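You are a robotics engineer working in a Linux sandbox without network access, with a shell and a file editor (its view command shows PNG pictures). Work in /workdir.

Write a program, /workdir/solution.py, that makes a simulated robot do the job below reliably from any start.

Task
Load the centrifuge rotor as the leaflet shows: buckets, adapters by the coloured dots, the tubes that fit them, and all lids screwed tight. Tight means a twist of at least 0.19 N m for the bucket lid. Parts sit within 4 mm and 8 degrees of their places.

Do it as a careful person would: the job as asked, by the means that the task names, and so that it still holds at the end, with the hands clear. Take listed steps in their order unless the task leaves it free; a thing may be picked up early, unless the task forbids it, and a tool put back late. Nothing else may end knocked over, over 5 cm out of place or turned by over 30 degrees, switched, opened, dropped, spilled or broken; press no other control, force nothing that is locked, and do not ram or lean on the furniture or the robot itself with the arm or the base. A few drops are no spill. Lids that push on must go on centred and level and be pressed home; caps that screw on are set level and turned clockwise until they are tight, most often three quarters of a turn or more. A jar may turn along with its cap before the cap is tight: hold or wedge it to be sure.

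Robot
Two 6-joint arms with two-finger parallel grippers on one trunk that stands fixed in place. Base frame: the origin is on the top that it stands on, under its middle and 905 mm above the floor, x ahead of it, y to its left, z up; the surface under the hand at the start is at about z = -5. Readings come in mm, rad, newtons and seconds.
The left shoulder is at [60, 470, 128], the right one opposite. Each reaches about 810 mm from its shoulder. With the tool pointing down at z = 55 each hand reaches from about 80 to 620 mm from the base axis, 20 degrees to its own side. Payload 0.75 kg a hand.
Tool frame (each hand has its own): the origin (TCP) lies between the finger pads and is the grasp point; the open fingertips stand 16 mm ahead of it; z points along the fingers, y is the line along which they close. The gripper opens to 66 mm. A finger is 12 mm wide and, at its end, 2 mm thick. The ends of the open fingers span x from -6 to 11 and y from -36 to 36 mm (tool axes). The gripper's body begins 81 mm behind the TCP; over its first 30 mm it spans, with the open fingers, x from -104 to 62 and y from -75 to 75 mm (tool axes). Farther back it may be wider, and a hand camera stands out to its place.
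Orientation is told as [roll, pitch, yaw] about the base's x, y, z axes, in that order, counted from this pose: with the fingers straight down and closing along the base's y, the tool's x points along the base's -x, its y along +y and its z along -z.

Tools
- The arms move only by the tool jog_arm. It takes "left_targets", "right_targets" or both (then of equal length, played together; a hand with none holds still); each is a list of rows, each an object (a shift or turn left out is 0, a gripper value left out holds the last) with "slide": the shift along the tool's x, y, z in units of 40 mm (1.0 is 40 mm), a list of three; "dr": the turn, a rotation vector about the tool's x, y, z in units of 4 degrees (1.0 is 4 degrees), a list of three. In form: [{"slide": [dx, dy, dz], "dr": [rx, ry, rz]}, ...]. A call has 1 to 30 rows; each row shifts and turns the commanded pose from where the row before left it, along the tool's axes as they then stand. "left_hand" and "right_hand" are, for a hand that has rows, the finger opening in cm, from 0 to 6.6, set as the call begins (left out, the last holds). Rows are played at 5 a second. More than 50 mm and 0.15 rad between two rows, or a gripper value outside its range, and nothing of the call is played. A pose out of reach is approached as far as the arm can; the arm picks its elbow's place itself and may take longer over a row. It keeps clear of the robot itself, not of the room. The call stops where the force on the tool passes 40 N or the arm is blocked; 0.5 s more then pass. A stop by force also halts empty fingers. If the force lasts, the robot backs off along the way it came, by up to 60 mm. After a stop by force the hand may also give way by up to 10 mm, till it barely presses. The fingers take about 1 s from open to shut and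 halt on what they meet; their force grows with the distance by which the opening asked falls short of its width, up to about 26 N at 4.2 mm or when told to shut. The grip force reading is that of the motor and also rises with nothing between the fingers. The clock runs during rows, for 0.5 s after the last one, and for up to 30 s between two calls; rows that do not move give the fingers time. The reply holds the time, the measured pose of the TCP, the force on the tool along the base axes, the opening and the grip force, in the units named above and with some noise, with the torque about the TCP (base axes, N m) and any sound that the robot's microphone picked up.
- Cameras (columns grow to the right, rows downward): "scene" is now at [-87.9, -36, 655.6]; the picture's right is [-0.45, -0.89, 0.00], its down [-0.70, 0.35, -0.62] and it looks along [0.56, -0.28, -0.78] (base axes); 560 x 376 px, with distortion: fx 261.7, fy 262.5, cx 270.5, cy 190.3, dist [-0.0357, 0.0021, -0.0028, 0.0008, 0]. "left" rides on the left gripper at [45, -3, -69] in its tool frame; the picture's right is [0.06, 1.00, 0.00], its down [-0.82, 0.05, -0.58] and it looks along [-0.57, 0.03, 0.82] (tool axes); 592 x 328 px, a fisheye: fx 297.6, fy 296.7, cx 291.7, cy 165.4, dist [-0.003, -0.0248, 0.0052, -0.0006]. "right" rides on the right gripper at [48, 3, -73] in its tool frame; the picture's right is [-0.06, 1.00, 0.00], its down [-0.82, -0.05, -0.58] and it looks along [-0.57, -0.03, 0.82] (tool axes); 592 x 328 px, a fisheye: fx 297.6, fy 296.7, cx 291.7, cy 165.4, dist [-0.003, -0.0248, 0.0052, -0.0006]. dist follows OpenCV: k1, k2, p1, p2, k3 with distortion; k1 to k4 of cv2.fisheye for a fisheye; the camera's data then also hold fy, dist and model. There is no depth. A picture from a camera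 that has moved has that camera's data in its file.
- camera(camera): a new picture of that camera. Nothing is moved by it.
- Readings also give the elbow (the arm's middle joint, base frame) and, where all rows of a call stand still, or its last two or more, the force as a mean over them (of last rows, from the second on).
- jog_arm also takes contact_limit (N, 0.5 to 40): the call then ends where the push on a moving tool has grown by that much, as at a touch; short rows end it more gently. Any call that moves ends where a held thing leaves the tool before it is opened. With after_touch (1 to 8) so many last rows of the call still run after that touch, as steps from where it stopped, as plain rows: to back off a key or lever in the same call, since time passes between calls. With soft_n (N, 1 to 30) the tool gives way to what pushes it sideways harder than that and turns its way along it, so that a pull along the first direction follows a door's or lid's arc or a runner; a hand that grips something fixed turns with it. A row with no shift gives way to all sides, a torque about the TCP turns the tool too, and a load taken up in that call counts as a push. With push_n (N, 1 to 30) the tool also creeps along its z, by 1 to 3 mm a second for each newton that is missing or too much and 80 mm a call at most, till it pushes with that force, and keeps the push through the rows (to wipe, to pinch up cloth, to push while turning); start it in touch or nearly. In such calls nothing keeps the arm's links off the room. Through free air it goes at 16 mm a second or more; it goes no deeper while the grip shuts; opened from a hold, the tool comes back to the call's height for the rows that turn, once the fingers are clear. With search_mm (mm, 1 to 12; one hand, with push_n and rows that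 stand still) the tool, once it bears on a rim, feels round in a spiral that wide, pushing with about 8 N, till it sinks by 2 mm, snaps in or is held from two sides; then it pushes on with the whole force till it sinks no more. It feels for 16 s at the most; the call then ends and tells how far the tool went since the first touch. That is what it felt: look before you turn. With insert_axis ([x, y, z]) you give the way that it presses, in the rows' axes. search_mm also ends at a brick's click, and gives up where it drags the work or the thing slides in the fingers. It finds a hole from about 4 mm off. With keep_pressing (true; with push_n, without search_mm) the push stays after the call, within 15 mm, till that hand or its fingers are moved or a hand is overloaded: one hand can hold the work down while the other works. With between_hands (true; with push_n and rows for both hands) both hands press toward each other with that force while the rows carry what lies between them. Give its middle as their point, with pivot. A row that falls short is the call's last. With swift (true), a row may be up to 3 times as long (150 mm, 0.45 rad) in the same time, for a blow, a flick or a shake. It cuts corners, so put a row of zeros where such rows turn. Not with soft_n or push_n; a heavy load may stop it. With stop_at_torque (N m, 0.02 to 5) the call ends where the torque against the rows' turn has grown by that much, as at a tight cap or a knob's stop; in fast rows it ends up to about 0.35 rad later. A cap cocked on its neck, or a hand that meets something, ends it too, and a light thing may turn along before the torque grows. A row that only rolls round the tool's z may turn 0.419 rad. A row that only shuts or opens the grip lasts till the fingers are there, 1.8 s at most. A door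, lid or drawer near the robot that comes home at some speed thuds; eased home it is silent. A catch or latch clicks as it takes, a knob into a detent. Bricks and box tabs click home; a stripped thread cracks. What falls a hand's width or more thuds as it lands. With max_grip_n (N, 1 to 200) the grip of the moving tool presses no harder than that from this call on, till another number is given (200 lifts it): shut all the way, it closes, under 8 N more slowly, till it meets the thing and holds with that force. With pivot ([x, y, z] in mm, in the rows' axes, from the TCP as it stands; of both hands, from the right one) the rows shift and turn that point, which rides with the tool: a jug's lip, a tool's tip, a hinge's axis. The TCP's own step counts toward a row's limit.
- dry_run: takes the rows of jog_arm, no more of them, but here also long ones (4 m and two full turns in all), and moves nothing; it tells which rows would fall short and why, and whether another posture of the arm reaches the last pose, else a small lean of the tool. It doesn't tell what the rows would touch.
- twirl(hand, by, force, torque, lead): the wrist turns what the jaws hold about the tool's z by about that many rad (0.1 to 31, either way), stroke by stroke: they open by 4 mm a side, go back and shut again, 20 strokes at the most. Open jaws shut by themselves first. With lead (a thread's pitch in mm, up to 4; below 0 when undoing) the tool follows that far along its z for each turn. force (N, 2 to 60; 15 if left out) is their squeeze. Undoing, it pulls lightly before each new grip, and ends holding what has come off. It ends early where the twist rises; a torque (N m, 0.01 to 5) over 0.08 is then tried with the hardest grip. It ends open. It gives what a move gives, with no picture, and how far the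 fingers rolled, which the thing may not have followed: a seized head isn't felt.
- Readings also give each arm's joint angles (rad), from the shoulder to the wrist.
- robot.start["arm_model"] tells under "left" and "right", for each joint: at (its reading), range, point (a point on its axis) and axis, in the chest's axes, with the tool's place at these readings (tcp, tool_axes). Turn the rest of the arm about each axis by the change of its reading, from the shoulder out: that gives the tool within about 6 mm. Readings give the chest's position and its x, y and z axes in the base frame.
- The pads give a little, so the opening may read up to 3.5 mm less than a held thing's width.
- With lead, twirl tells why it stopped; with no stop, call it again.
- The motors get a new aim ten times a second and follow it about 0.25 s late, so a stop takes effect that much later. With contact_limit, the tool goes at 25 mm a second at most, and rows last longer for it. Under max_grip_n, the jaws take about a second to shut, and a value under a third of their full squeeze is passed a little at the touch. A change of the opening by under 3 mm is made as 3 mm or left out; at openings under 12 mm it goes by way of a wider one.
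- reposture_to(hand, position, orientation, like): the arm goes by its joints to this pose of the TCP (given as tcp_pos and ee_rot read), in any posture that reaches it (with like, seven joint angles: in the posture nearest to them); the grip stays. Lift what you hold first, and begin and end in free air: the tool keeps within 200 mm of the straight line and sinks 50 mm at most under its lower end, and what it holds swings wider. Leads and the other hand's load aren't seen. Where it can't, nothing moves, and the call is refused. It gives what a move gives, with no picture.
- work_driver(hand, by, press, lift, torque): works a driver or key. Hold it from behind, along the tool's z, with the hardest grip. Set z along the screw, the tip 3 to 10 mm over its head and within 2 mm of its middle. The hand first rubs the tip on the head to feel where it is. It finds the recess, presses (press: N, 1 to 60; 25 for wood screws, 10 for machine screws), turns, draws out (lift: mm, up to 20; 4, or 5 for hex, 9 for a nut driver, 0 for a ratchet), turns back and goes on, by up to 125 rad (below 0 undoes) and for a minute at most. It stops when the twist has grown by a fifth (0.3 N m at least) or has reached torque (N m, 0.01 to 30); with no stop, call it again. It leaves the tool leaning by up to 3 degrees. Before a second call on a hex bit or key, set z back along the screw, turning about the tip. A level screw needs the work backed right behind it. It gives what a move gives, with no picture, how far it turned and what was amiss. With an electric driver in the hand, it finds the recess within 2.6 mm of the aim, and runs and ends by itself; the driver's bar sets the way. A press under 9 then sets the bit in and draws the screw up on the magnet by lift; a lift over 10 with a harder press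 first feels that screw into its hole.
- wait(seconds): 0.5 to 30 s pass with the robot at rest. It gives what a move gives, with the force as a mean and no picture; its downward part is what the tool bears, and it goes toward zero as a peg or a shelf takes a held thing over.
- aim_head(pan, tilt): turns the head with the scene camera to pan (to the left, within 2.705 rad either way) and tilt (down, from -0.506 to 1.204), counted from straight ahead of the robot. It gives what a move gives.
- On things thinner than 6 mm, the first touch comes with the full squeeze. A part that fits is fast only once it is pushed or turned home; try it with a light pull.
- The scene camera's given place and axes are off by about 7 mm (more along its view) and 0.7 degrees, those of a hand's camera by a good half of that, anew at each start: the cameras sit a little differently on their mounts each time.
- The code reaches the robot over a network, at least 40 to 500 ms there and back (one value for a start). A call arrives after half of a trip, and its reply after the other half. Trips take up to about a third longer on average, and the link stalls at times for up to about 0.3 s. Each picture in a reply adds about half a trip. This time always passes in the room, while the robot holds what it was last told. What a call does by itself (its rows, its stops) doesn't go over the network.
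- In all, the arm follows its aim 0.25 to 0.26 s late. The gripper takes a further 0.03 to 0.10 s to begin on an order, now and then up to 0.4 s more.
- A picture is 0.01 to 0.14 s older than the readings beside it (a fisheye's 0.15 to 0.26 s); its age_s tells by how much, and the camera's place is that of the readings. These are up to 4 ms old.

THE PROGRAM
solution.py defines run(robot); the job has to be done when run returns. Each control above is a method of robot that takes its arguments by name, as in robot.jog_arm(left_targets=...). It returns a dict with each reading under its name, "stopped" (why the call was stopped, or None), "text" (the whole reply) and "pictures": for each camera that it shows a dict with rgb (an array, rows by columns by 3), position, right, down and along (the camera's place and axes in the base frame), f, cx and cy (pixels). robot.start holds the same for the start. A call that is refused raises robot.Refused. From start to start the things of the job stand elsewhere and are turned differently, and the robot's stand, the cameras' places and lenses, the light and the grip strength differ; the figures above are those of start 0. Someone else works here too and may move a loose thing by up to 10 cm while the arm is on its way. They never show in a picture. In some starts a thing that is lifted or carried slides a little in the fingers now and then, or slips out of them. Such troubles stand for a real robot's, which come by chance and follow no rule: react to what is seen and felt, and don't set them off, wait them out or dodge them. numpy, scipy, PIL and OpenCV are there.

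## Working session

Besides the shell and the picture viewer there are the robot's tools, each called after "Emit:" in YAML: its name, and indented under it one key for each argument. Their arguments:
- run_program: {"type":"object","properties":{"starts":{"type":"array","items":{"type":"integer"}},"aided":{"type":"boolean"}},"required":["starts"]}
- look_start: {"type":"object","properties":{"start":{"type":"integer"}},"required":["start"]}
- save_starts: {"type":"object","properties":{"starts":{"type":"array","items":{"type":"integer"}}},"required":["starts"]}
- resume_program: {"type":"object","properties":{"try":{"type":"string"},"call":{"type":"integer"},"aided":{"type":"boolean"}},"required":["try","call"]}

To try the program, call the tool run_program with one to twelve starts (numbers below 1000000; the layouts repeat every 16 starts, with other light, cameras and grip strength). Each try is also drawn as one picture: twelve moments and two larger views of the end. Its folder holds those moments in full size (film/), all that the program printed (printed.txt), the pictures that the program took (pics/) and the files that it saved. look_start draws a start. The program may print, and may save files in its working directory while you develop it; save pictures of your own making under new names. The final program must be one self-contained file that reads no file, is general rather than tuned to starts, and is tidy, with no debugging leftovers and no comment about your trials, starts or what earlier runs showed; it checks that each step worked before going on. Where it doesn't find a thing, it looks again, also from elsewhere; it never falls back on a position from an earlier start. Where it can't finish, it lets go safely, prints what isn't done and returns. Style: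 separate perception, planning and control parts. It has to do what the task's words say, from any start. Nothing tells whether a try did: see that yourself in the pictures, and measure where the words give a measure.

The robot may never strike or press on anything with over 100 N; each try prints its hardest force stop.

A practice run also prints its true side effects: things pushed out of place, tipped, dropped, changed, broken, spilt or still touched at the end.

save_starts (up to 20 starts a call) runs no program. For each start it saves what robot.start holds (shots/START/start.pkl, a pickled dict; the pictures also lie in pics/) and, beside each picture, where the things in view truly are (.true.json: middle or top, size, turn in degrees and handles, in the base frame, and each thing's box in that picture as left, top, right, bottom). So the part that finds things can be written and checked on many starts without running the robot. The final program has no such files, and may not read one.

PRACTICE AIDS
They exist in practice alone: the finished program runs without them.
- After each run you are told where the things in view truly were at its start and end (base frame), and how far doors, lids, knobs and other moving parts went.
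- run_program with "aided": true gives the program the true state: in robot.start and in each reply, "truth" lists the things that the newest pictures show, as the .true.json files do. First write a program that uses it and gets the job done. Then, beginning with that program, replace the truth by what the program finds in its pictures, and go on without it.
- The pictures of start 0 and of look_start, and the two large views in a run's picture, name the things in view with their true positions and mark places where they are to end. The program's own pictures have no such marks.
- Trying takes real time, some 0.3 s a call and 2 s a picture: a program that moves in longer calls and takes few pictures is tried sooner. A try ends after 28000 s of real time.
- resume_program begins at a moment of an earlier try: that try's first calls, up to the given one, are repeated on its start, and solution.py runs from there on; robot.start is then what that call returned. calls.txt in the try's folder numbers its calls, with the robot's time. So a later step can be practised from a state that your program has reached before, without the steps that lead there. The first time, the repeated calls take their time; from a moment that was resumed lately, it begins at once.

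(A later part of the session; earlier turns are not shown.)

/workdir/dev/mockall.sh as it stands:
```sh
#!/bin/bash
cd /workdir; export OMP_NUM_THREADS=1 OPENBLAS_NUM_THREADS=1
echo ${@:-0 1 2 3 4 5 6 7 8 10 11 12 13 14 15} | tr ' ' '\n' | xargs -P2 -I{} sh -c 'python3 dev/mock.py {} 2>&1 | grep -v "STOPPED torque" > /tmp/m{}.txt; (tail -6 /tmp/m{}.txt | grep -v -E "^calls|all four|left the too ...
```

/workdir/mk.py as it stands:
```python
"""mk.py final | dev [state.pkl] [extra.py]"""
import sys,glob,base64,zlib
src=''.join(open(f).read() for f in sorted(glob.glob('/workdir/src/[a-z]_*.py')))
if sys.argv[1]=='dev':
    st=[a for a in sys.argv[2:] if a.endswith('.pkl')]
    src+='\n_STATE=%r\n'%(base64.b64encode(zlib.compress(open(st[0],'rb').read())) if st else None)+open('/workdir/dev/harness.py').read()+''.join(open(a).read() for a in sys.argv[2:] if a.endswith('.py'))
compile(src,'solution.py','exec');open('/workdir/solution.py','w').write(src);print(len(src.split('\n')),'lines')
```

```bash
cd /workdir && grep -v "slot [yws]\|slot blue\| obs " runs/030_start136/trace.txt | cut -c1-175 | head -50
```

```text
 619  > advance t=1265 wall 1
 620    > tighten
 621      go l 15 [273.8 -20.3 182.5] err [ 0.8 -0.1  2.2] [-0.3  0.1  0.3] q6 -155 F [ 11.5 -26.4   7.6] Tz 0.01 w 65.8
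 621      > inspect_slot
 622        NOTE reconsidered lid [11.4 -3.8  0.8] [11.9 25.4 -2.2]
 622            lid moved [0.  0.3 0.1] [ 0.3  0.1 -0.6] at [284.5 -23.7  83. ] est-true [ 3.3  0.6 -3.1] tilt 28.2/30 yaw 89
 622        slot bucket [23.8  3.  23.9] est-true [ 3.6  0.4 -2.3] tilt 30.7/30 yaw -2
 622        slot lid [-10.7  -3.8  82.6] est-true [ 3.3  0.6 -3.1] tilt 28.2/30 yaw 89
 622      SETBACK the rotor's lid is not seen where it was
 622  > recover
 623    go l 4 [273.6 -19.6 212.5] err [-0.2  0.7 -0.1] [ 0.3 -0.  -0.1] q6 -155 F [-5.5 10.6 -3.2] Tz 0.05 w 65.8
 623  > advance t=1272 wall 8
 624    > straighten
 625      go l 25 [242.6 413.3 294.1] err [ 1.  -0.6 -0.9] [ 0.3 -0.1 -0.3] q6 -1 F [ 7.5 -3.8  6.8] Tz -0.02 w 65.8
 626      go l 11 [206.7 592.9 294.5] err [ 1.4  0.5 -0.5] [-0.1 -0.   0.1] q6 -1 F [-3.7 -4.3 -5.9] Tz 0.01 w 65.8
 628      go r 30 [323.3 -43.  182.1] err [-2.5  2.1 12.6] [ 1.  -1.1  0.3] q6 54 F [10.5 10.7  5.8] Tz -0.05 w 66.1
 628      > inspect_slot
 629            lid moved [-0.4 -0.7 -0. ] [ 0.1 -0.  -0. ] at [284.1 -24.5  83. ] est-true [ 2.9 -0.2 -3.1] tilt 28.3/30 yaw 89
 629        slot bucket [23.8  3.2 23.9] est-true [ 3.  -0.5 -2.3] tilt 30.8/30 yaw -1
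 629        slot lid [-10.9  -3.7  82.6] est-true [ 2.9 -0.2 -3.1] tilt 28.3/30 yaw 89
 630      go r 7 [314.8 -40.6 150.4] err [-2.1  1.  -1.5] [ 0.2 -0.2  0.2] q6 52 F [11.2 11.8  4.9] Tz -0.04 w 66.1
 631      go r 5 [305.1 -35.5 129.1] err [-1.3  0.6 -0.8] [ 0.1 -0.   0.2] q6 52 F [10.5 10.5  4.2] Tz -0.02 w 66.1
 633      go r 8 [274.1 -20.8 138.2] err [ 1.4 -0.9  5.6] [ 0.7 -0.5  0.9] q6 70 F [ -4.  -13.5 -11. ] Tz 0.35 w 55.3 foot 86.5 est-true [ 3.4  0.  -2.9] tilt 1.1/2 yaw 94
 635      go r 6 [271.8 -19.8 177.4] err [-0.1  0.3 -6.7] [-0.4  0.3  0.9] q6 70 F [ -9.3 -19.9  -8.9] Tz 0.00 w 66.1
 635      > inspect_slot
 636        NOTE reconsidered lid [-0.5  1.4 -0.4] [-1.2 -1.7  0. ]
 636            lid moved [-0.1  0.  -0. ] [ 0.2  0.2 -0.1] at [273.3 -19.6  80.4] est-true [ 3.5  1.  -4. ] tilt 1.9/0 yaw 95
 636        slot bucket [ 0.6 -1.8 11.6] est-true [ 5.2  1.1 -3.1] tilt 1.4/0 yaw -5
 636        slot lid [ 0.7  0.1 80. ] est-true [ 3.5  1.  -4. ] tilt 1.9/0 yaw 95
 636  > advance t=1302 wall 40
 637    > tighten
 639      go r 35 [274.  -15.2 175.5] err [ 3.4  2.5 -3. ] [ 0.1 -0.1  0.4] q6 -155 F [1.6 3.6 4.3] Tz -0.03 w 66.1
 639      > inspect_slot
 640            lid moved [ 0.  -0.9  0.2] [0.6 1.4 0.2] at [273.3 -20.4  80.6] est-true [ 4.3 -0.2 -3.8] tilt 0.4/0 yaw 95
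 640        slot bucket [ 1.6 -1.1 11.7] est-true [ 4.9  0.8 -3. ] tilt 1.8/0 yaw -4
 640        slot lid [ 0.2  0.9 80.2] est-true [ 4.3 -0.2 -3.8] tilt 0.4/0 yaw 95
 641      go r 4 [271.9 -20.2 161.8] err [-1.2 -0.4  3.1] [-0.  -0.1  0.3] q6 -155 F [ 7.9 18.3  4.5] Tz -0.02 w 66.1
 642      go r 6 [273.8 -19.1 131.7] err [ 0.6  1.  -2.1] [ 0.1 -0.   0. ] q6 -155 F [1.8 5.  5.8] Tz 0.01 w 66.1
 643      > screw
 644        STOPPED row 3 (  the torque grew by the amount asked; the commande
 644        go r 26 [274.4 -19.4 131.1] err [1.1 1.4 1.7] [  0.1  -0.  110.2] q6 -154 F [ 5.8 10.1  5.8] Tz 0.01 w 55.3 foot 80.4 est-true [ 3.6  0.8 -4. ] tilt 0.3/0 yaw 94
 645        go r 1 [274.4 -19.3 131.1] err [ 0.6 -0.2  0.8] [0.1 0.1 1.3] q6 -154 F [ 5.9 11.6  7.5] Tz 0.23 w 55.3 foot 80.4 est-true [ 3.6  0.9 -4. ] tilt 0.3/0 yaw 94
 646        go r 1 [274.4 -19.3 131.2] err [ 0.6 -0.1  0.8] [-0.  -0.1  2.6] q6 -153 F [-1.4 -5.6 -1.5] Tz 0.68 w 55.3 foot 80.4 est-true [ 3.6 -0.1 -4. ] tilt 0.5/0 yaw 94
 646        turned 609 True
 648      go r 6 [274.1 -18.9 185.4] err [-0.1  0.4  9.3] [ 1.  -0.5  2.3] q6 -153 F [ -7.6 -15.2  -6.6] Tz 0.04 w 66.1
 648      > inspect_slot
 649            lid moved [-0.7 -0.2  0.1] [ 0.1  0.7 -0.1] at [273.3 -20.6  80.5] est-true [ 3.7  0.3 -3.9] tilt 0.7/0 yaw 94
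 649        slot bucket [ 2.  -0.9 11.8] est-true [ 3.7  1.7 -2.9] tilt 2.0/0 yaw -4
 649        slot lid [ 0.1  1.  80.2] est-true [ 3.7  0.3 -3.9] tilt 0.7/0 yaw 94
 649  > withdraw
```

```bash
cd /workdir && rm -rf src_v9 && cp -r src src_v9 && python3 mk.py dev && timeout 560 dev/mockall.sh 2>&1 | grep -v "^[lr]:" | grep -c "in rotor 16 turns \[9.2., 9.2., 9.2., 9.2.\]"; awk 'length>120{print FILENAME": "FNR}' src/*.py
```

```text
2256 lines
0
```

```bash
cd /workdir && cat /tmp/mm0.txt /tmp/mm5.txt | cut -c1-300; grep -n "stop_at_torque" dev/mock.py
```

```text
    self.world.reconsider(view, slot.parts, swings, least_support=0)
    ~~~~~~~~~~~~~~~~~~~~~^^^^^^^^^^^^^^^^^^^^^^^^^^^^^^^^^^^^^^^^^^^
TypeError: one.<locals>.<lambda>() got an unexpected keyword argument 'least_support'

start 0 robot s 147 cpu 3 in rotor 1 turns [0.0, 0.0, 0.0, 0.0]
r:bu0>2 
    self.world.reconsider(view, slot.parts, swings, least_support=0)
    ~~~~~~~~~~~~~~~~~~~~~^^^^^^^^^^^^^^^^^^^^^^^^^^^^^^^^^^^^^^^^^^^
TypeError: one.<locals>.<lambda>() got an unexpected keyword argument 'least_support'

start 5 robot s 170 cpu 8 in rotor 1 turns [0.0, 0.0, 0.0, 0.0]
r:bu25>T1 r:bu10>0 
72:                    if tq-tq0>k.get('stop_at_torque',9): stop='torque';s.C[h]=forward(s.q[h]);break
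```

```bash
cd /workdir && grep -n "reconsider" dev/mock.py src/*.py && ls runs | tail -5
```

```text
dev/mock.py:86:    View.__init__=vinit;World.observe=observe;World.search=search;View.blank=World.aim_pins=World.reconsider=lambda *a:None
src/c_perception.py:523:    def reconsider(self, view, things, motions, least_support=10):
src/f_job.py:138:        if part.astray and not part.lost and self.world.reconsider(view, [part], turns):
src/f_job.py:160:        self.world.reconsider(view, [part], slips)
src/f_job.py:172:        self.world.reconsider(view, slot.parts, swings, least_support=0)
src/f_job.py:202:                self.world.reconsider(arm.view(), [part], lifts)
026_start197
027_start136
028_start136
029_start136
030_start136
```

```bash
cd /workdir && sed -i 's/World.reconsider=lambda \*a:None/World.reconsider=lambda *a,**k:None/' dev/mock.py && python3 mk.py dev && time dev/mockall.sh
```

```text
2256 lines
start 0 robot s 908 cpu 22 in rotor 16 turns [9.27, 9.27, 9.27, 9.27]
r:bu0>2 r:bu0>0 r:bu0>1 r:bu10>3 r:bl0>0 r:bl0>2 r:ye0>3 r:ye0>1 r:wi0>0 r:wi0>2 r:sl0>3 r:sl0>1 r:li0>3 r:li0>0 r:li10>1 l:li0>T1 r:li0>2 
start 1 robot s 998 cpu 28 in rotor 16 turns [9.27, 9.27, 9.27, 9.27]
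r:bu0>2 r:bu0>0 r:bu10>1 l:bu0>T1 r:bu0>3 r:bl0>2 r:bl0>0 r:ye0>1 r:ye0>3 r:wi0>2 r:wi0>0 r:sl0>1 r:sl0>3 r:li0>0 r:li0>3 l:li0>T1 r:li0>2 l:li0>T1 r:li0>1 
start 3 robot s 872 cpu 16 in rotor 16 turns [9.27, 9.27, 9.27, 9.27]
r:bu0>2 r:bu0>0 r:bu0>1 r:bu0>3 r:ye0>3 r:bl0>0 r:bl0>2 r:ye0>1 r:wi0>0 r:wi0>2 r:sl0>3 r:sl0>1 r:li0>2 r:li0>0 r:li0>3 r:li0>1 
start 2 robot s 1005 cpu 27 in rotor 16 turns [9.27, 9.27, 9.27, 9.27]
r:bu0>2 r:bu0>0 r:bu0>1 l:bu0>T1 r:bu0>3 r:ye0>3 r:bl0>0 r:bl0>2 r:ye0>1 r:sl0>3 r:sl0>1 r:wi0>0 r:wi0>2 r:li0>1 r:li0>2 l:li0>T1 r:li0>3 l:li0>T1 r:li0>0 
start 4 robot s 913 cpu 19 in rotor 16 turns [9.27, 9.27, 9.27, 9.27]
r:bu0>2 r:bu0>0 r:bu0>1 r:bu5>3 r:ye0>1 r:ye0>3 r:bl0>0 r:bl0>2 r:wi0>0 r:wi0>2 r:sl0>1 r:sl0>3 r:li0>0 r:li0>3 r:li0>2 l:li0>T1 r:li0>1 
start 6 robot s 1032 cpu 16 in rotor 16 turns [9.27, 9.27, 9.27, 9.27]
l:bu5>3 l:bu0>2 l:bu0>0 l:bu0>1 r:ye0>T1 l:bl15>0 r:ye10>3 r:ye0>T1 l:ye0>1 r:bl0>2 r:wi35>0 r:sl30>1 r:sl15>3 r:wi10>2 l:li10>3 l:li0>2 l:li0>0 l:li0>1 
start 5 robot s 1167 cpu 41 in rotor 16 turns [9.27, 9.27, 9.27, 9.27]
r:bu25>T1 r:bu10>0 l:bu0>T1 r:bu20>3 l:bu25>2 l:bu0>1 r:bl15>0 r:bl0>2 r:ye0>1 r:ye0>3 r:wi20>0 r:sl10>1 r:sl5>3 r:wi0>2 r:li15>0 l:li0>T1 l:li5>1 r:li0>2 l:li0>T1 r:li0>3 
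start 7 robot s 916 cpu 19 in rotor 16 turns [9.27, 9.27, 9.27, 9.27]
r:bu0>2 r:bu0>0 r:bu0>1 r:bu10>3 r:bl0>0 r:bl0>2 r:ye0>1 r:ye0>3 r:wi0>0 r:wi0>2 r:sl0>1 r:sl0>3 r:li0>3 r:li0>0 r:li10>2 l:li0>T1 r:li0>1 
start 10 robot s 963 cpu 12 in rotor 16 turns [9.27, 9.27, 9.27, 9.27]
l:bu5>3 l:bu0>2 l:bu0>0 l:bu0>1 r:ye15>1 l:bl15>0 r:ye0>3 r:bl0>2 r:wi25>0 r:sl25>1 r:sl10>3 r:wi0>2 l:li10>3 l:li0>2 l:li0>0 l:li0>1 
start 8 robot s 1071 cpu 26 in rotor 16 turns [9.27, 9.26, 9.27, 9.27]
r:bu20>3 l:bu0>T1 r:bu15>2 l:bu10>0 l:bu0>1 r:bl10>0 r:ye0>1 r:ye0>3 r:bl0>2 r:wi15>0 r:sl5>1 r:wi0>2 r:sl0>3 r:li10>0 l:li0>T1 l:li5>1 r:li10>3 l:li10>T1 r:li10>2 
start 11 robot s 913 cpu 18 in rotor 16 turns [9.27, 9.27, 9.27, 9.27]
r:bu0>2 r:bu0>0 r:bu0>1 r:bu10>3 r:bl0>0 r:bl0>2 r:ye0>3 r:ye0>1 r:wi0>0 r:wi0>2 r:sl0>3 r:sl0>1 r:li0>3 r:li0>0 r:li10>1 l:li0>T1 r:li0>2 
start 12 robot s 907 cpu 20 in rotor 16 turns [9.27, 9.27, 9.27, 9.27]
r:bu0>2 r:bu0>0 r:bu0>1 r:bu15>3 r:bl0>2 r:ye0>1 r:ye0>3 r:bl0>0 r:wi0>2 r:wi0>0 r:sl0>1 r:sl0>3 r:li0>2 r:li0>1 r:li10>0 l:li0>T1 r:li0>3 
start 13 robot s 871 cpu 17 in rotor 16 turns [9.27, 9.27, 9.27, 9.27]
r:bu0>2 r:bu0>0 r:bu0>1 r:bu0>3 r:ye0>1 r:ye0>3 r:bl0>0 r:bl0>2 r:wi0>0 r:wi0>2 r:sl0>1 r:sl0>3 r:li0>3 r:li0>0 r:li0>1 r:li0>2 
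start 14 robot s 955 cpu 23 in rotor 16 turns [9.27, 9.27, 9.27, 9.27]
r:bu0>2 r:bu0>1 r:bu0>0 r:bu15>3 r:ye0>1 r:bl0>2 r:bl0>0 r:ye0>3 r:wi0>2 r:wi0>0 r:sl0>1 r:sl0>3 r:li0>3 r:li0>0 l:li0>T1 r:li0>2 l:li0>T1 r:li0>1 
start 15 robot s 948 cpu 23 in rotor 16 turns [9.27, 9.27, 9.27, 9.27]
r:bu0>2 r:bu0>0 r:bu0>1 r:bu15>3 r:ye0>3 r:bl0>2 r:bl0>0 r:ye0>1 r:sl0>3 r:sl0>1 r:wi0>2 r:wi0>0 r:li0>1 r:li0>2 l:li0>T1 r:li0>3 l:li0>T1 r:li0>0 
real	2m49.563s
user	5m26.160s
sys	0m0.834s
```

```bash
cd /workdir && cat src/f_job.py
```

```text
# ======================================================================================
# The job
# ======================================================================================

# The hand's swing, tilt and lean for each picture of the calibration.
CALIBRATION_STANCES = ((0, 0, 0), (0.5, 0.4, 0.2), (1.5, -0.2, -0.2), (2.5, 0.1, 0.1), (1.2, 0.25, 0.3),
                       (0, -0.35, 0), (-1.2, 0.25, -0.3), (-2.5, 0.1, -0.1), (-1.5, -0.2, 0.2), (-0.4, 0.5, -0.2))
TIGHT_TORQUE = 0.36     # N m as read: the 0.19 that is asked for, the wrist's friction and a margin
LEAST_TURN, MOST_TURN = 1.5 * np.pi, 6 * np.pi      # between which a lid that is on its thread gets tight
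FORK_HOLD = 9.5         # how far a bucket may be lifted before its pins can leave the fork
MOST_SWING = 0.1
MOST_STEPS = 90
SIDESTEPS = (shift(y=1.5), shift(y=-1.5), shift(x=1.5), shift(x=-1.5))


class Loader:
    """Does the steps of the leaflet in their order and checks each."""

    def __init__(self, robot):
        self.link = Link(robot)
        self.arms = {side: Arm(self.link, side) for side in SHOULDERS}
        self.head = HeadRig()
        rigs = {side: arm.rig for side, arm in self.arms.items()}
        self.world = World([self.head, *rigs.values()])
        self.planner = Planner(self.world, rigs)
        self.active = None
        self.slots = []

    @property
    def rotor(self):
        return self.world.things[0]

    # ---- getting about

    def travel(self, arm, goal, opening=None):
        """Take the hand and its load to the goal, over all that is in between."""
        points = hand_points(arm.opening if arm.load else FULL_OPENING)
        if arm.load:
            points = np.vstack([points, apply(inverse(arm.tool) @ arm.load.pose, part_points(arm.load))])
        route = self.planner.route(arm.side, arm.tool, goal, points, [arm.load])
        if not route:
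            via = self.planner.resting_pose(arm.side, -0.6, 270)
            legs = [self.planner.route(arm.side, *ends, points, [arm.load]) for ends in ((arm.tool, via), (via, goal))]
            if not all(legs):
                raise Setback(f"there is no free way for the {arm.side} arm")
            route = legs[0] + legs[1]
        arm.follow(route, **({f"{arm.side}_hand": opening / 10} if opening else {}))

    def park(self, arm):
        self.travel(arm, self.planner.resting_pose(arm.side, -0.3, 295))
        self.travel(arm, self.planner.resting_pose(arm.side, 0.7, 295))

    def activate(self, side):
        """Make this the arm that works, with the other out of its way."""
        arm = self.arms.get(side)
        if self.active and self.active is not arm:
            self.park(self.active)
        self.active = arm
        return arm

    # ---- looking

    def head_view(self, pan, tilt):
        self.link.call("aim_head", pan=float(pan), tilt=float(tilt))
        return self.scene_view()

    def scene_view(self):
        picture = self.link.picture("scene")
        view = View(picture, self.head, given_pose(picture))
        if self.active:
            view.blank(self.active.rig.body(self.active.joints))
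        return view

    def survey(self):
        """Find the rotor and all parts with the scene camera."""
        pan, _ = self.link.readings["head pan, tilt"]
        for turn, tilt in ((0, 1.0), (-0.35, 0.9), (0.35, 0.9), (0, 0.75)):
            view = self.head_view(pan + turn, tilt)
            for kind, count in WANTED.items():
                missing = count - len(self.world.of_kind(kind))
                if missing and (kind == "rotor" or self.world.things):
                    spots = (spots_around(np.array([335, 0]), 185, 520, 8) if kind == "rotor"
                             else spots_around(self.rotor.middle, 220, 460, 4))
                    for pose in self.world.search(view, kind, spots)[:missing]:
                        self.world.loosen_resting(self.world.add(kind, pose), 20)
            self.world.observe(view)
            if len(self.world.things) == sum(WANTED.values()):
                break
        if len(self.world.things) < sum(WANTED.values()) / 2:
            raise Unfinished("the tray with the rotor is not found")
        for thing in self.world.things[1:]:
            self.world.widen([thing], [4, 4, 0, 0, 0, 0.15])
        self.planner.map_tray()
        for kind, count in WANTED.items():
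            for _ in range(count - len(self.world.of_kind(kind))):
                self.world.add(kind, self.rotor.pose).lose()
        self.slots = [Slot(self.rotor, quarter) for quarter in range(4)]

    def calibrate(self, arm):
        """Look at the things from many sides to learn where the arm and its camera truly are."""
        rotor, *parts = self.world.things
        parts.sort(key=lambda part: (part.kind == "lid", abs(norm(part.middle - arm.rig.shoulder) - 380)))
        targets = [rotor.middle + UP * 50] + [part.middle for part in parts]
        good = 0
        self.travel(arm, self.planner.resting_pose(arm.side, -0.3, 295))
        for stance in CALIBRATION_STANCES:
            tool = self.planner.viewpoint(arm.side, targets, *stance)
            if tool is not None:
                self.travel(arm, tool)
                good += max(self.world.observe(arm.view()).values(), default=0) > 0.7
        arm.calibrated = good >= 5

    def employ(self, side):
        """Make this the arm that works, with a fresh try at its calibration if that failed before."""
        arm = self.activate(side)
        if not arm.calibrated:
            self.calibrate(arm)
        if not arm.calibrated:
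            raise Setback(f"the {arm.side} camera does not see the things where they should be")
        return arm

    def look_at(self, target, swing=0.0):
        """Bring a hand's camera over the target; gives that arm, or None if it is out of reach."""
        for side in sorted(self.arms, key=lambda side: norm(SHOULDERS[side] - target)):
            tool = self.planner.viewpoint(side, [target], swing)
            if tool is not None:
                arm = self.employ(side)
                self.travel(arm, tool, FULL_OPENING)
                return arm
        return None

    def locate(self, arm, part, doubt):
        """Look closely at a loose part; tells whether it is where it is thought to be."""
        view, before = arm.view(), part.pose
        self.world.loosen_resting(part, doubt)
        match = self.world.observe(view, [part]).get(part, 0)
        turns = look_alikes(part.kind, part.pose) @ inverse(part.pose)
        if part.astray and not part.lost and self.world.reconsider(view, [part], turns):
            self.world.loosen_resting(part, 2)
            match = self.world.observe(view, [part]).get(part, 0)
        if part.kind == "bucket" and match > 0.4:
            self.world.aim_pins(view, part)
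            self.world.loosen_resting(part, 1)
            match = self.world.observe(view).get(part, 0)
        if match < 0.5:
            part.pose = before
            part.lose()
        elif slant(part.pose) < 0.2 and part.pose[2, 3] < 12:
            part.home = rested(part.kind, part.pose)
        return not part.lost

    def inspect_load(self, arm, pins=False):
        """See how the part sits in the fingers; tells whether it is seen there."""
        part = arm.load
        if not arm.has_hold_of(part):
            raise Setback(f"the {part.kind} is not in the fingers")
        view, pinch = arm.view(), arm.pinch
        slips = [shift(z=-slide) @ pinch @ make_pose(rot_y(angle)) @ inverse(pinch)
                 for angle, slide in grid(np.radians(np.arange(-60, 61, 3)), (-3, 0, 3, 6, 10, 15))]
        self.world.reconsider(view, [part], slips)
        self.world.loosen(part, [0.7, 1, 2, 0.012, 0.012, 0.02], arm.pinch)
        seen = self.world.observe(view, [part]).get(part, 0) > World.MATCH
        if seen and pins:
            self.world.aim_pins(view, part)
        return seen

    def inspect_slot(self, arm, slot):
        """See how the parts in a slot sit; tells how well the uppermost matches the picture."""
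        view, top = arm.view(), slot.parts[-1]
        self.world.widen(self.loaded(), np.array([0.1, 0.1, 0, 0, 0, 0.001]) * (10 if top.kind == "lid" else 1))
        swings = [slot.swung_to(angle, side) for angle, side in grid(np.radians(np.arange(-40, 41, 2)), (-1, 0, 1))]
        self.world.reconsider(view, slot.parts, swings, least_support=0)
        self.world.widen(slot.parts, [0.6, 0.8, 0.3, 0.004, 0.012, 0.01], slot.pins)
        return self.world.observe(view, [top]).get(top, 0)

    # ---- finding things again

    def find_rotor(self):
        """Follow the rotor, with all that is in it, to where it has been moved."""
        self.activate(None)
        rotor, loaded = self.rotor, self.loaded()
        poses = self.world.search(self.scene_view(), "rotor", spots_around(rotor.middle, 160, 160, 8))
        if not poses:
            raise Unfinished("the rotor is not found again")
        pose = poses[0] @ spin(np.pi * (poses[0][:3, 0] @ rotor.pose[:3, 0] < 0))
        self.world.move(loaded, pose @ inverse(rotor.pose))
        rotor.misses = 0
        for swing in (1.0, -1.0):
            arm = self.look_at(rotor.middle + UP * 50, swing)
            if arm:
                self.world.widen(loaded, [5, 5, 0, 0, 0, 0.05])
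                self.world.observe(arm.view(), [rotor])

    def find_in_slot(self, part, slot):
        """Tells whether a part that was lost over the slot has fallen in, wholly or part of the way."""
        for swing in (0.0, 1.2, -1.2):
            arm = self.look_at(apply(slot.frame, UP * 100), swing)
            if arm:
                place, part.misses, part.sunk = slot.seat(part.kind), 0, 0
                part.pose = place @ spin(bearing((inverse(place) @ part.pose)[:, 0]))
                lifts = [shift(z=height) for height in np.arange(0, HANDLING[part.kind].mouth + 3, 3)]
                self.world.reconsider(arm.view(), [part], lifts)
                if self.locate(arm, part, 2):
                    if part.kind != "lid" and norm(offset(part.pose, place)[:3]) < 5:
                        self.seat(part, slot)
                    return True
        return False

    def confirm(self, part):
        """Look at a part from each of its ends; tells whether it is truly there."""
        looks, beyond = 0, (10 if part.is_tube else 75) * part.pose[:3, 2] * (1 - UP)
        for end in (1, -1):
            arm = self.look_at(part.middle + end * beyond, 0.5 * end)
            if arm and not self.locate(arm, part, 4):
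                return False
            looks += bool(arm)
        if not looks:
            part.lose()
        return not part.lost

    def find_on_bench(self, part):
        """Search with the scene camera, then look closely wherever the part may be; tells whether it is found."""
        self.activate(None)
        last, part.sunk = np.r_[part.middle[:2], 40], Thing(part.kind).sunk
        spots = self.planner.bench_spots(last, 450, 5)
        sightings = self.world.search(self.scene_view(), part.kind, spots, WAYS_TO_REST)
        targets = [np.r_[apply(pose, UP * np.mean(part.shape.coloured))[:2], 40] for pose in sightings[:3]]
        for target in targets + [last] + self.planner.lookouts(last):
            arm, spots = self.look_at(target), self.planner.bench_spots(target, 170, 4)
            if arm is None:
                continue
            for pose in self.world.search(arm.view(), part.kind, spots, WAYS_TO_REST)[:2]:
                part.pose, part.misses = pose, 0
                if self.confirm(part):
                    return True
        return False

    def find_again(self, part):
        """Seek a lost part, first in the slot that it was last over, then all about."""
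        for slot in self.slots:
            if part in slot.parts:
                self.unseat(slot)
            if slot.wanted == part.kind and norm(offset(part.pose, slot.frame)[:2]) < 20:
                if self.find_in_slot(part, slot):
                    return
        if not self.find_on_bench(part):
            raise Unfinished(f"a {part.kind} is not found")

    # ---- handling

    def take(self, arm, move):
        """Grip the part and lift it; tells False if it stands otherwise than the move was planned for."""
        part, handling = move.part, HANDLING[move.part.kind]
        held, planned = grasp(part.kind, move.take, move.tilt), part.pose
        self.travel(arm, part.pose @ held @ shift(z=-HOVER), opening_round(part.kind, part.pose))
        if not self.locate(arm, part, 7):
            return False
        moved = offset(part.pose, planned)
        if norm(moved[:3]) > 20 or norm(moved[3:]) > 0.35:
            return False
        arm.straight(part.pose @ held @ shift(z=-handling.depth - 17), 7)
        if not self.locate(arm, part, 2):
            raise Setback(f"the {part.kind} is not where it was")
        if not arm.settle(part.pose @ held, 1.8, 2.0):
            raise Setback(f"the fingers do not get round the {part.kind}")
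        arm.hold(part)
        arm.straight(shift(z=50 if part.is_tube else 25) @ arm.tool, 7)
        part.sunk, lifted = 0, part.top
        if not self.inspect_load(arm, pins=part.kind == "bucket"):
            raise Setback(f"the {part.kind} is not seen in the fingers")
        if abs(move.tilt) < 0.65 and lifted[2] - part.top[2] > handling.depth:
            raise Setback(f"the {part.kind} has slid to the fingertips")
        return True

    def tool_for(self, arm, move, height):
        """The tool's pose that has its load at this height above the move's place."""
        held = inverse(arm.load.pose) @ arm.tool
        heading = move.take if move.slot and arm.load.kind == "bucket" else bearing(held[:, 1]) - np.pi / 2
        return shift(z=height) @ move.place @ spin(move.put - heading) @ held

    def lower(self, arm, move, height):
        """Lower the load to this height above its place; tells whether it got there unhindered."""
        arm.descend(self.tool_for(arm, move, height))
        short = offset(arm.load.pose, move.place)[2] - max(height, 0)
        if height < 0:
            return short < (3.2 if move.slot and move.part.kind == "lid" else 5)
        return short < (1.5 if arm.pressing else 4)

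    def line_up(self, arm, move, high, low):
        """Come down from the one height to the other till the load hangs right above its place."""
        for tolerance in (0.9, 1.2, 1.6, 2.2):
            arm.straight(self.tool_for(arm, move, (high + low) / 2))
            if self.inspect_load(arm):
                if move.slot and self.rotor.misses:
                    raise Setback("the rotor is not seen where it was")
                arm.straight(self.tool_for(arm, move, low))
                if norm(offset(arm.load.pose, move.place)[:2]) < tolerance:
                    return
            arm.straight(self.tool_for(arm, move, high), 7)
        raise Setback(f"the {arm.load.kind} does not come over its place")

    def let_go(self, arm):
        arm.release(opening_round(arm.load.kind, arm.load.pose))
        arm.back_off(45)

    def set_down(self, arm, move):
        """Leave the load on the tray, or a tube in its hole of the rack."""
        part, racked = move.part, move.part.is_tube and slant(move.spot) < 0.5
        self.travel(arm, self.tool_for(arm, move, 22 + RACK_TOP * racked))
        if racked:
            self.line_up(arm, move, RACK_TOP + 22, RACK_TOP)
            if not all(self.lower(arm, move, height) for height in (28, 18, 8)):
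                raise Setback("the tube does not go into the rack")
        else:
            self.inspect_load(arm)
            self.lower(arm, move, 8)
        self.lower(arm, move, -1)
        part.pose, part.sunk = rested(part.kind, part.pose), Thing(part.kind).sunk
        part.astray |= slant(move.spot) > 0.5
        self.let_go(arm)
        if self.locate(arm, part, 3) and slant(part.pose) < 0.2:
            part.pose, part.astray = rested(part.kind, part.pose), False

    def loaded(self):
        """The rotor and all that is in it."""
        return [self.rotor] + [part for slot in self.slots for part in slot.parts]

    def seat(self, part, slot):
        """Take the part as sitting in the slot, with the play that it has there."""
        place = slot.seat(part.kind)
        part.pose = place @ spin(bearing((inverse(place) @ part.pose)[:, 0]))
        part.seated, part.astray, part.sunk = True, False, HANDLING[part.kind].mouth * (part.kind != "lid")
        self.world.loosen(part, [0.8, 0.8, 0.3, 0.008, 0.008, 0.02], shift(*part.middle))
        if part not in slot.parts:
            slot.parts.append(part)

    def unseat(self, slot):
        """Take the slot's top part as loose again."""
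        part, slot.turned, slot.tight = slot.parts.pop(), 0.0, False
        part.seated, part.astray = False, True

    def leave(self, arm, slot):
        """Let go of the part in the slot, and see that it stays there; of a lid, the next grip tells that."""
        part = arm.load
        self.seat(part, slot)
        self.let_go(arm)
        if self.inspect_slot(arm, slot) < 0.5 and part.kind != "lid":
            part.lose()

    def insert(self, arm, move):
        """Put the load into its slot; a lid also gets its first stroke."""
        part, mouth = move.part, HANDLING[move.part.kind].mouth
        if part.kind == "lid":
            heights = (-1, -3)
            self.travel(arm, self.tool_for(arm, move, 68))
            self.inspect_load(arm)
            if not self.lower(arm, move, 45) or not self.lower(arm, move, mouth + 22):
                raise Setback("the lid does not pass over the tube")
        else:
            heights = (mouth - 5, mouth - 15, mouth / 2 - 8, 8, -1.5)
            self.travel(arm, self.tool_for(arm, move, mouth + 22))
        for move.tweak in (shift(),) + (spin(0.14), spin(-0.14)) * (part.kind == "bucket") + SIDESTEPS:
            self.line_up(arm, move, mouth + 22, mouth + 3)
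            if all(self.lower(arm, move, height) for height in heights):
                break
            arm.straight(self.tool_for(arm, move, mouth + 22), 7)
        else:
            raise Setback(f"the {part.kind} does not go in")
        if part.kind == "lid":
            part.seated = True
            move.slot.parts.append(part)
            self.screw(arm, move.slot, press=2.5)
        self.leave(arm, move.slot)

    def screw(self, arm, slot, press):
        """Turn the gripped lid clockwise for one stroke, or till it is tight."""
        lid = arm.load
        path = self.planner.helix(arm.side, lid, shift(z=-press) @ arm.tool, TURN_STEP)
        done, wary = 0, 0
        while done < len(path) - 3 and not slot.tight and arm.has_hold_of(lid):
            if wary or arm.twist > TIGHT_TORQUE / 2:
                done, wary = done + 1, max(wary - 1, 0)
                arm.creep(path[done - 1], path[done])
                slot.tight = arm.twist > TIGHT_TORQUE
            else:
                wary = 10 * bool(arm.bear_along(path[done + 3:done + 80:3], stop_at_torque=0.2))
                done = max(np.argmin([abs(arm.rig.joints(pose)[5] - arm.joints[5]) for pose in path]), done + 1)
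            slot.lifted |= offset(arm.tool, path[done])[2] > press + FORK_HOLD
        if slot.tight and slot.turned + done * TURN_STEP < LEAST_TURN:
            # A lid that binds so soon sits cocked.
            slot.tight = False
            arm.bear_along(path[done::-3])
        else:
            slot.turned += done * TURN_STEP

    def grip_in_slot(self, slot, plan):
        """Grip the slot's top part with the arm and the grasp that the plan gives."""
        part = slot.parts[-1]
        found = plan(slot, sorted(self.arms, key=lambda side: self.arms[side] is not self.active))
        if found is None:
            raise Unfinished(f"a {part.kind} in the rotor is out of reach")
        arm, held = self.employ(found[0]), found[1]
        self.travel(arm, eased(arm.rig, part.pose @ held @ shift(z=-45)), HANDLING[part.kind].opening)
        planned = part.top
        self.inspect_slot(arm, slot)
        if self.rotor.misses or norm(part.top - planned) > 10:
            raise Setback(f"the rotor's {part.kind} is not seen where it was")
        arm.straight(eased(arm.rig, part.pose @ held @ shift(z=-25)))
        if not arm.settle(part.pose @ held, 2.0, 3.0):
            raise Setback(f"the fingers do not get round the {part.kind}")
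        arm.hold(part)
        return arm

    def tighten(self, slot):
        """Turn the slot's lid on by a stroke; one that finds no thread is to be put on anew."""
        arm = self.grip_in_slot(slot, self.planner.stroke)
        self.screw(arm, slot, press=1.0)
        self.leave(arm, slot)
        if slot.turned > MOST_TURN and not slot.tight:
            self.unseat(slot)

    def straighten(self, slot):
        """Swing the slot's bucket back upright."""
        arm = self.grip_in_slot(slot, self.planner.handle)
        motion = slot.swung_to(0)
        arm.straight(motion @ arm.tool, touching=True)
        self.world.move(slot.parts[:-1], motion)
        self.leave(arm, slot)

    # ---- the order of work

    def next_move(self):
        """The next move of the leaflet's present step; a part astray and the hardest slot come first."""
        level = min(len(slot.parts) for slot in self.slots)
        slots = [slot for slot in self.slots if len(slot.parts) == level]
        loose = [part for part in self.world.things if not part.seated]
        side_costs = {side: 0.12 * (arm is not self.active) + 0.2 * (not arm.calibrated)
                      for side, arm in self.arms.items()}
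        for parts in ([part for part in loose if part.astray], loose):
            moves = [move for slot in slots if (move := self.planner.best_move(slot, parts, side_costs))]
            if moves:
                return max(moves, key=lambda move: move.cost)
        raise Unfinished("no move is left that would bring the job on")

    def carry_out(self, move):
        """Do the move; it counts as a failure unless it comes to its end."""
        arm = self.employ(move.side)
        self.planner.failures.append(move)
        if self.take(arm, move):
            (self.insert if move.slot else self.set_down)(arm, move)
            self.planner.failures.pop()

    def advance(self):
        """Do the one thing that is due next."""
        self.world.observe(self.scene_view())
        lost = [thing for thing in self.world.things if thing.lost]
        swung = [slot for slot in self.slots if abs(slot.swing) > MOST_SWING]
        slack = [slot for slot in self.slots if not slot.wanted and not slot.tight]
        if self.rotor.lost:
            self.find_rotor()
        elif lost:
            self.find_again(lost[0])
        elif swung:
            self.straighten(swung[0])
        elif slack:
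            self.tighten(slack[0])
        else:
            self.carry_out(self.next_move())

    def recover(self):
        """After a setback, empty the hand safely and draw it clear."""
        arm = self.active
        part = arm and arm.load
        if part and not part.seated and not arm.has_hold_of(part):
            part.lose()
            arm.release(arm.opening)
            arm.back_off(45)
        elif part and not part.seated:
            move = self.planner.way_back(arm.side, part, arm.tool)
            if move is None:
                raise Unfinished(f"there is no place to leave the {part.kind}")
            self.set_down(arm, move)
        elif part:
            self.let_go(arm)
        elif arm:
            with suppress(Setback):
                arm.back_off(30)

    def prepare(self):
        """Clear the scene camera's view, find the things and calibrate both arms."""
        for arm in self.arms.values():
            self.park(arm)
        self.survey()
        for side in sorted(SHOULDERS, key=lambda side: -norm(SHOULDERS[side] - self.rotor.middle)):
            with suppress(Setback):
                self.calibrate(self.activate(side))

    def left_to_do(self):
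        """What is still amiss, in words."""
        amiss = [] if self.slots else ["the rotor is not loaded"]
        for slot in self.slots:
            if slot.wanted:
                amiss.append(f"place {slot.quarter + 1} lacks its " + ", ".join(slot.kinds[len(slot.parts):]))
            elif not slot.tight:
                amiss.append(f"the lid of place {slot.quarter + 1} is not tight")
            elif slot.lifted:
                amiss.append(f"the bucket of place {slot.quarter + 1} was lifted and may have left its fork")
            elif abs(slot.swing) > MOST_SWING:
                amiss.append(f"the bucket of place {slot.quarter + 1} hangs askew")
        return amiss

    def load(self):
        """Go on step by step till all is done, recovering from setbacks."""
        troubles = 0
        for _ in range(MOST_STEPS):
            try:
                if troubles:
                    self.recover()
                if not self.left_to_do():
                    return
                self.advance()
                troubles = 0
            except Setback:
                troubles += 1
                if troubles > 7:
                    raise
        raise Unfinished("too many steps have gone wrong")

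    def withdraw(self):
        """Leave what is still held on whatever is below it, and take the hands away."""
        arm = self.active
        if arm and arm.load:
            with suppress(Setback, Unfinished):
                self.recover()
        with suppress(Setback):
            if arm and arm.load:
                lowest = apply(arm.load.pose, part_points(arm.load))[:, 2].min()
                arm.attempt(between(arm.rig, arm.tool, shift(z=-lowest) @ arm.tool, 4), contact_limit=25)
                self.let_go(arm)
            self.activate(None)


def run(robot):
    loader = Loader(robot)
    try:
        loader.prepare()
        loader.load()
    except (Setback, Unfinished) as trouble:
        print(f"Not done, because {trouble}:", "; ".join(loader.left_to_do()))
    else:
        print("The rotor is loaded and all four lids are tight.")
    finally:
        loader.withdraw()
```

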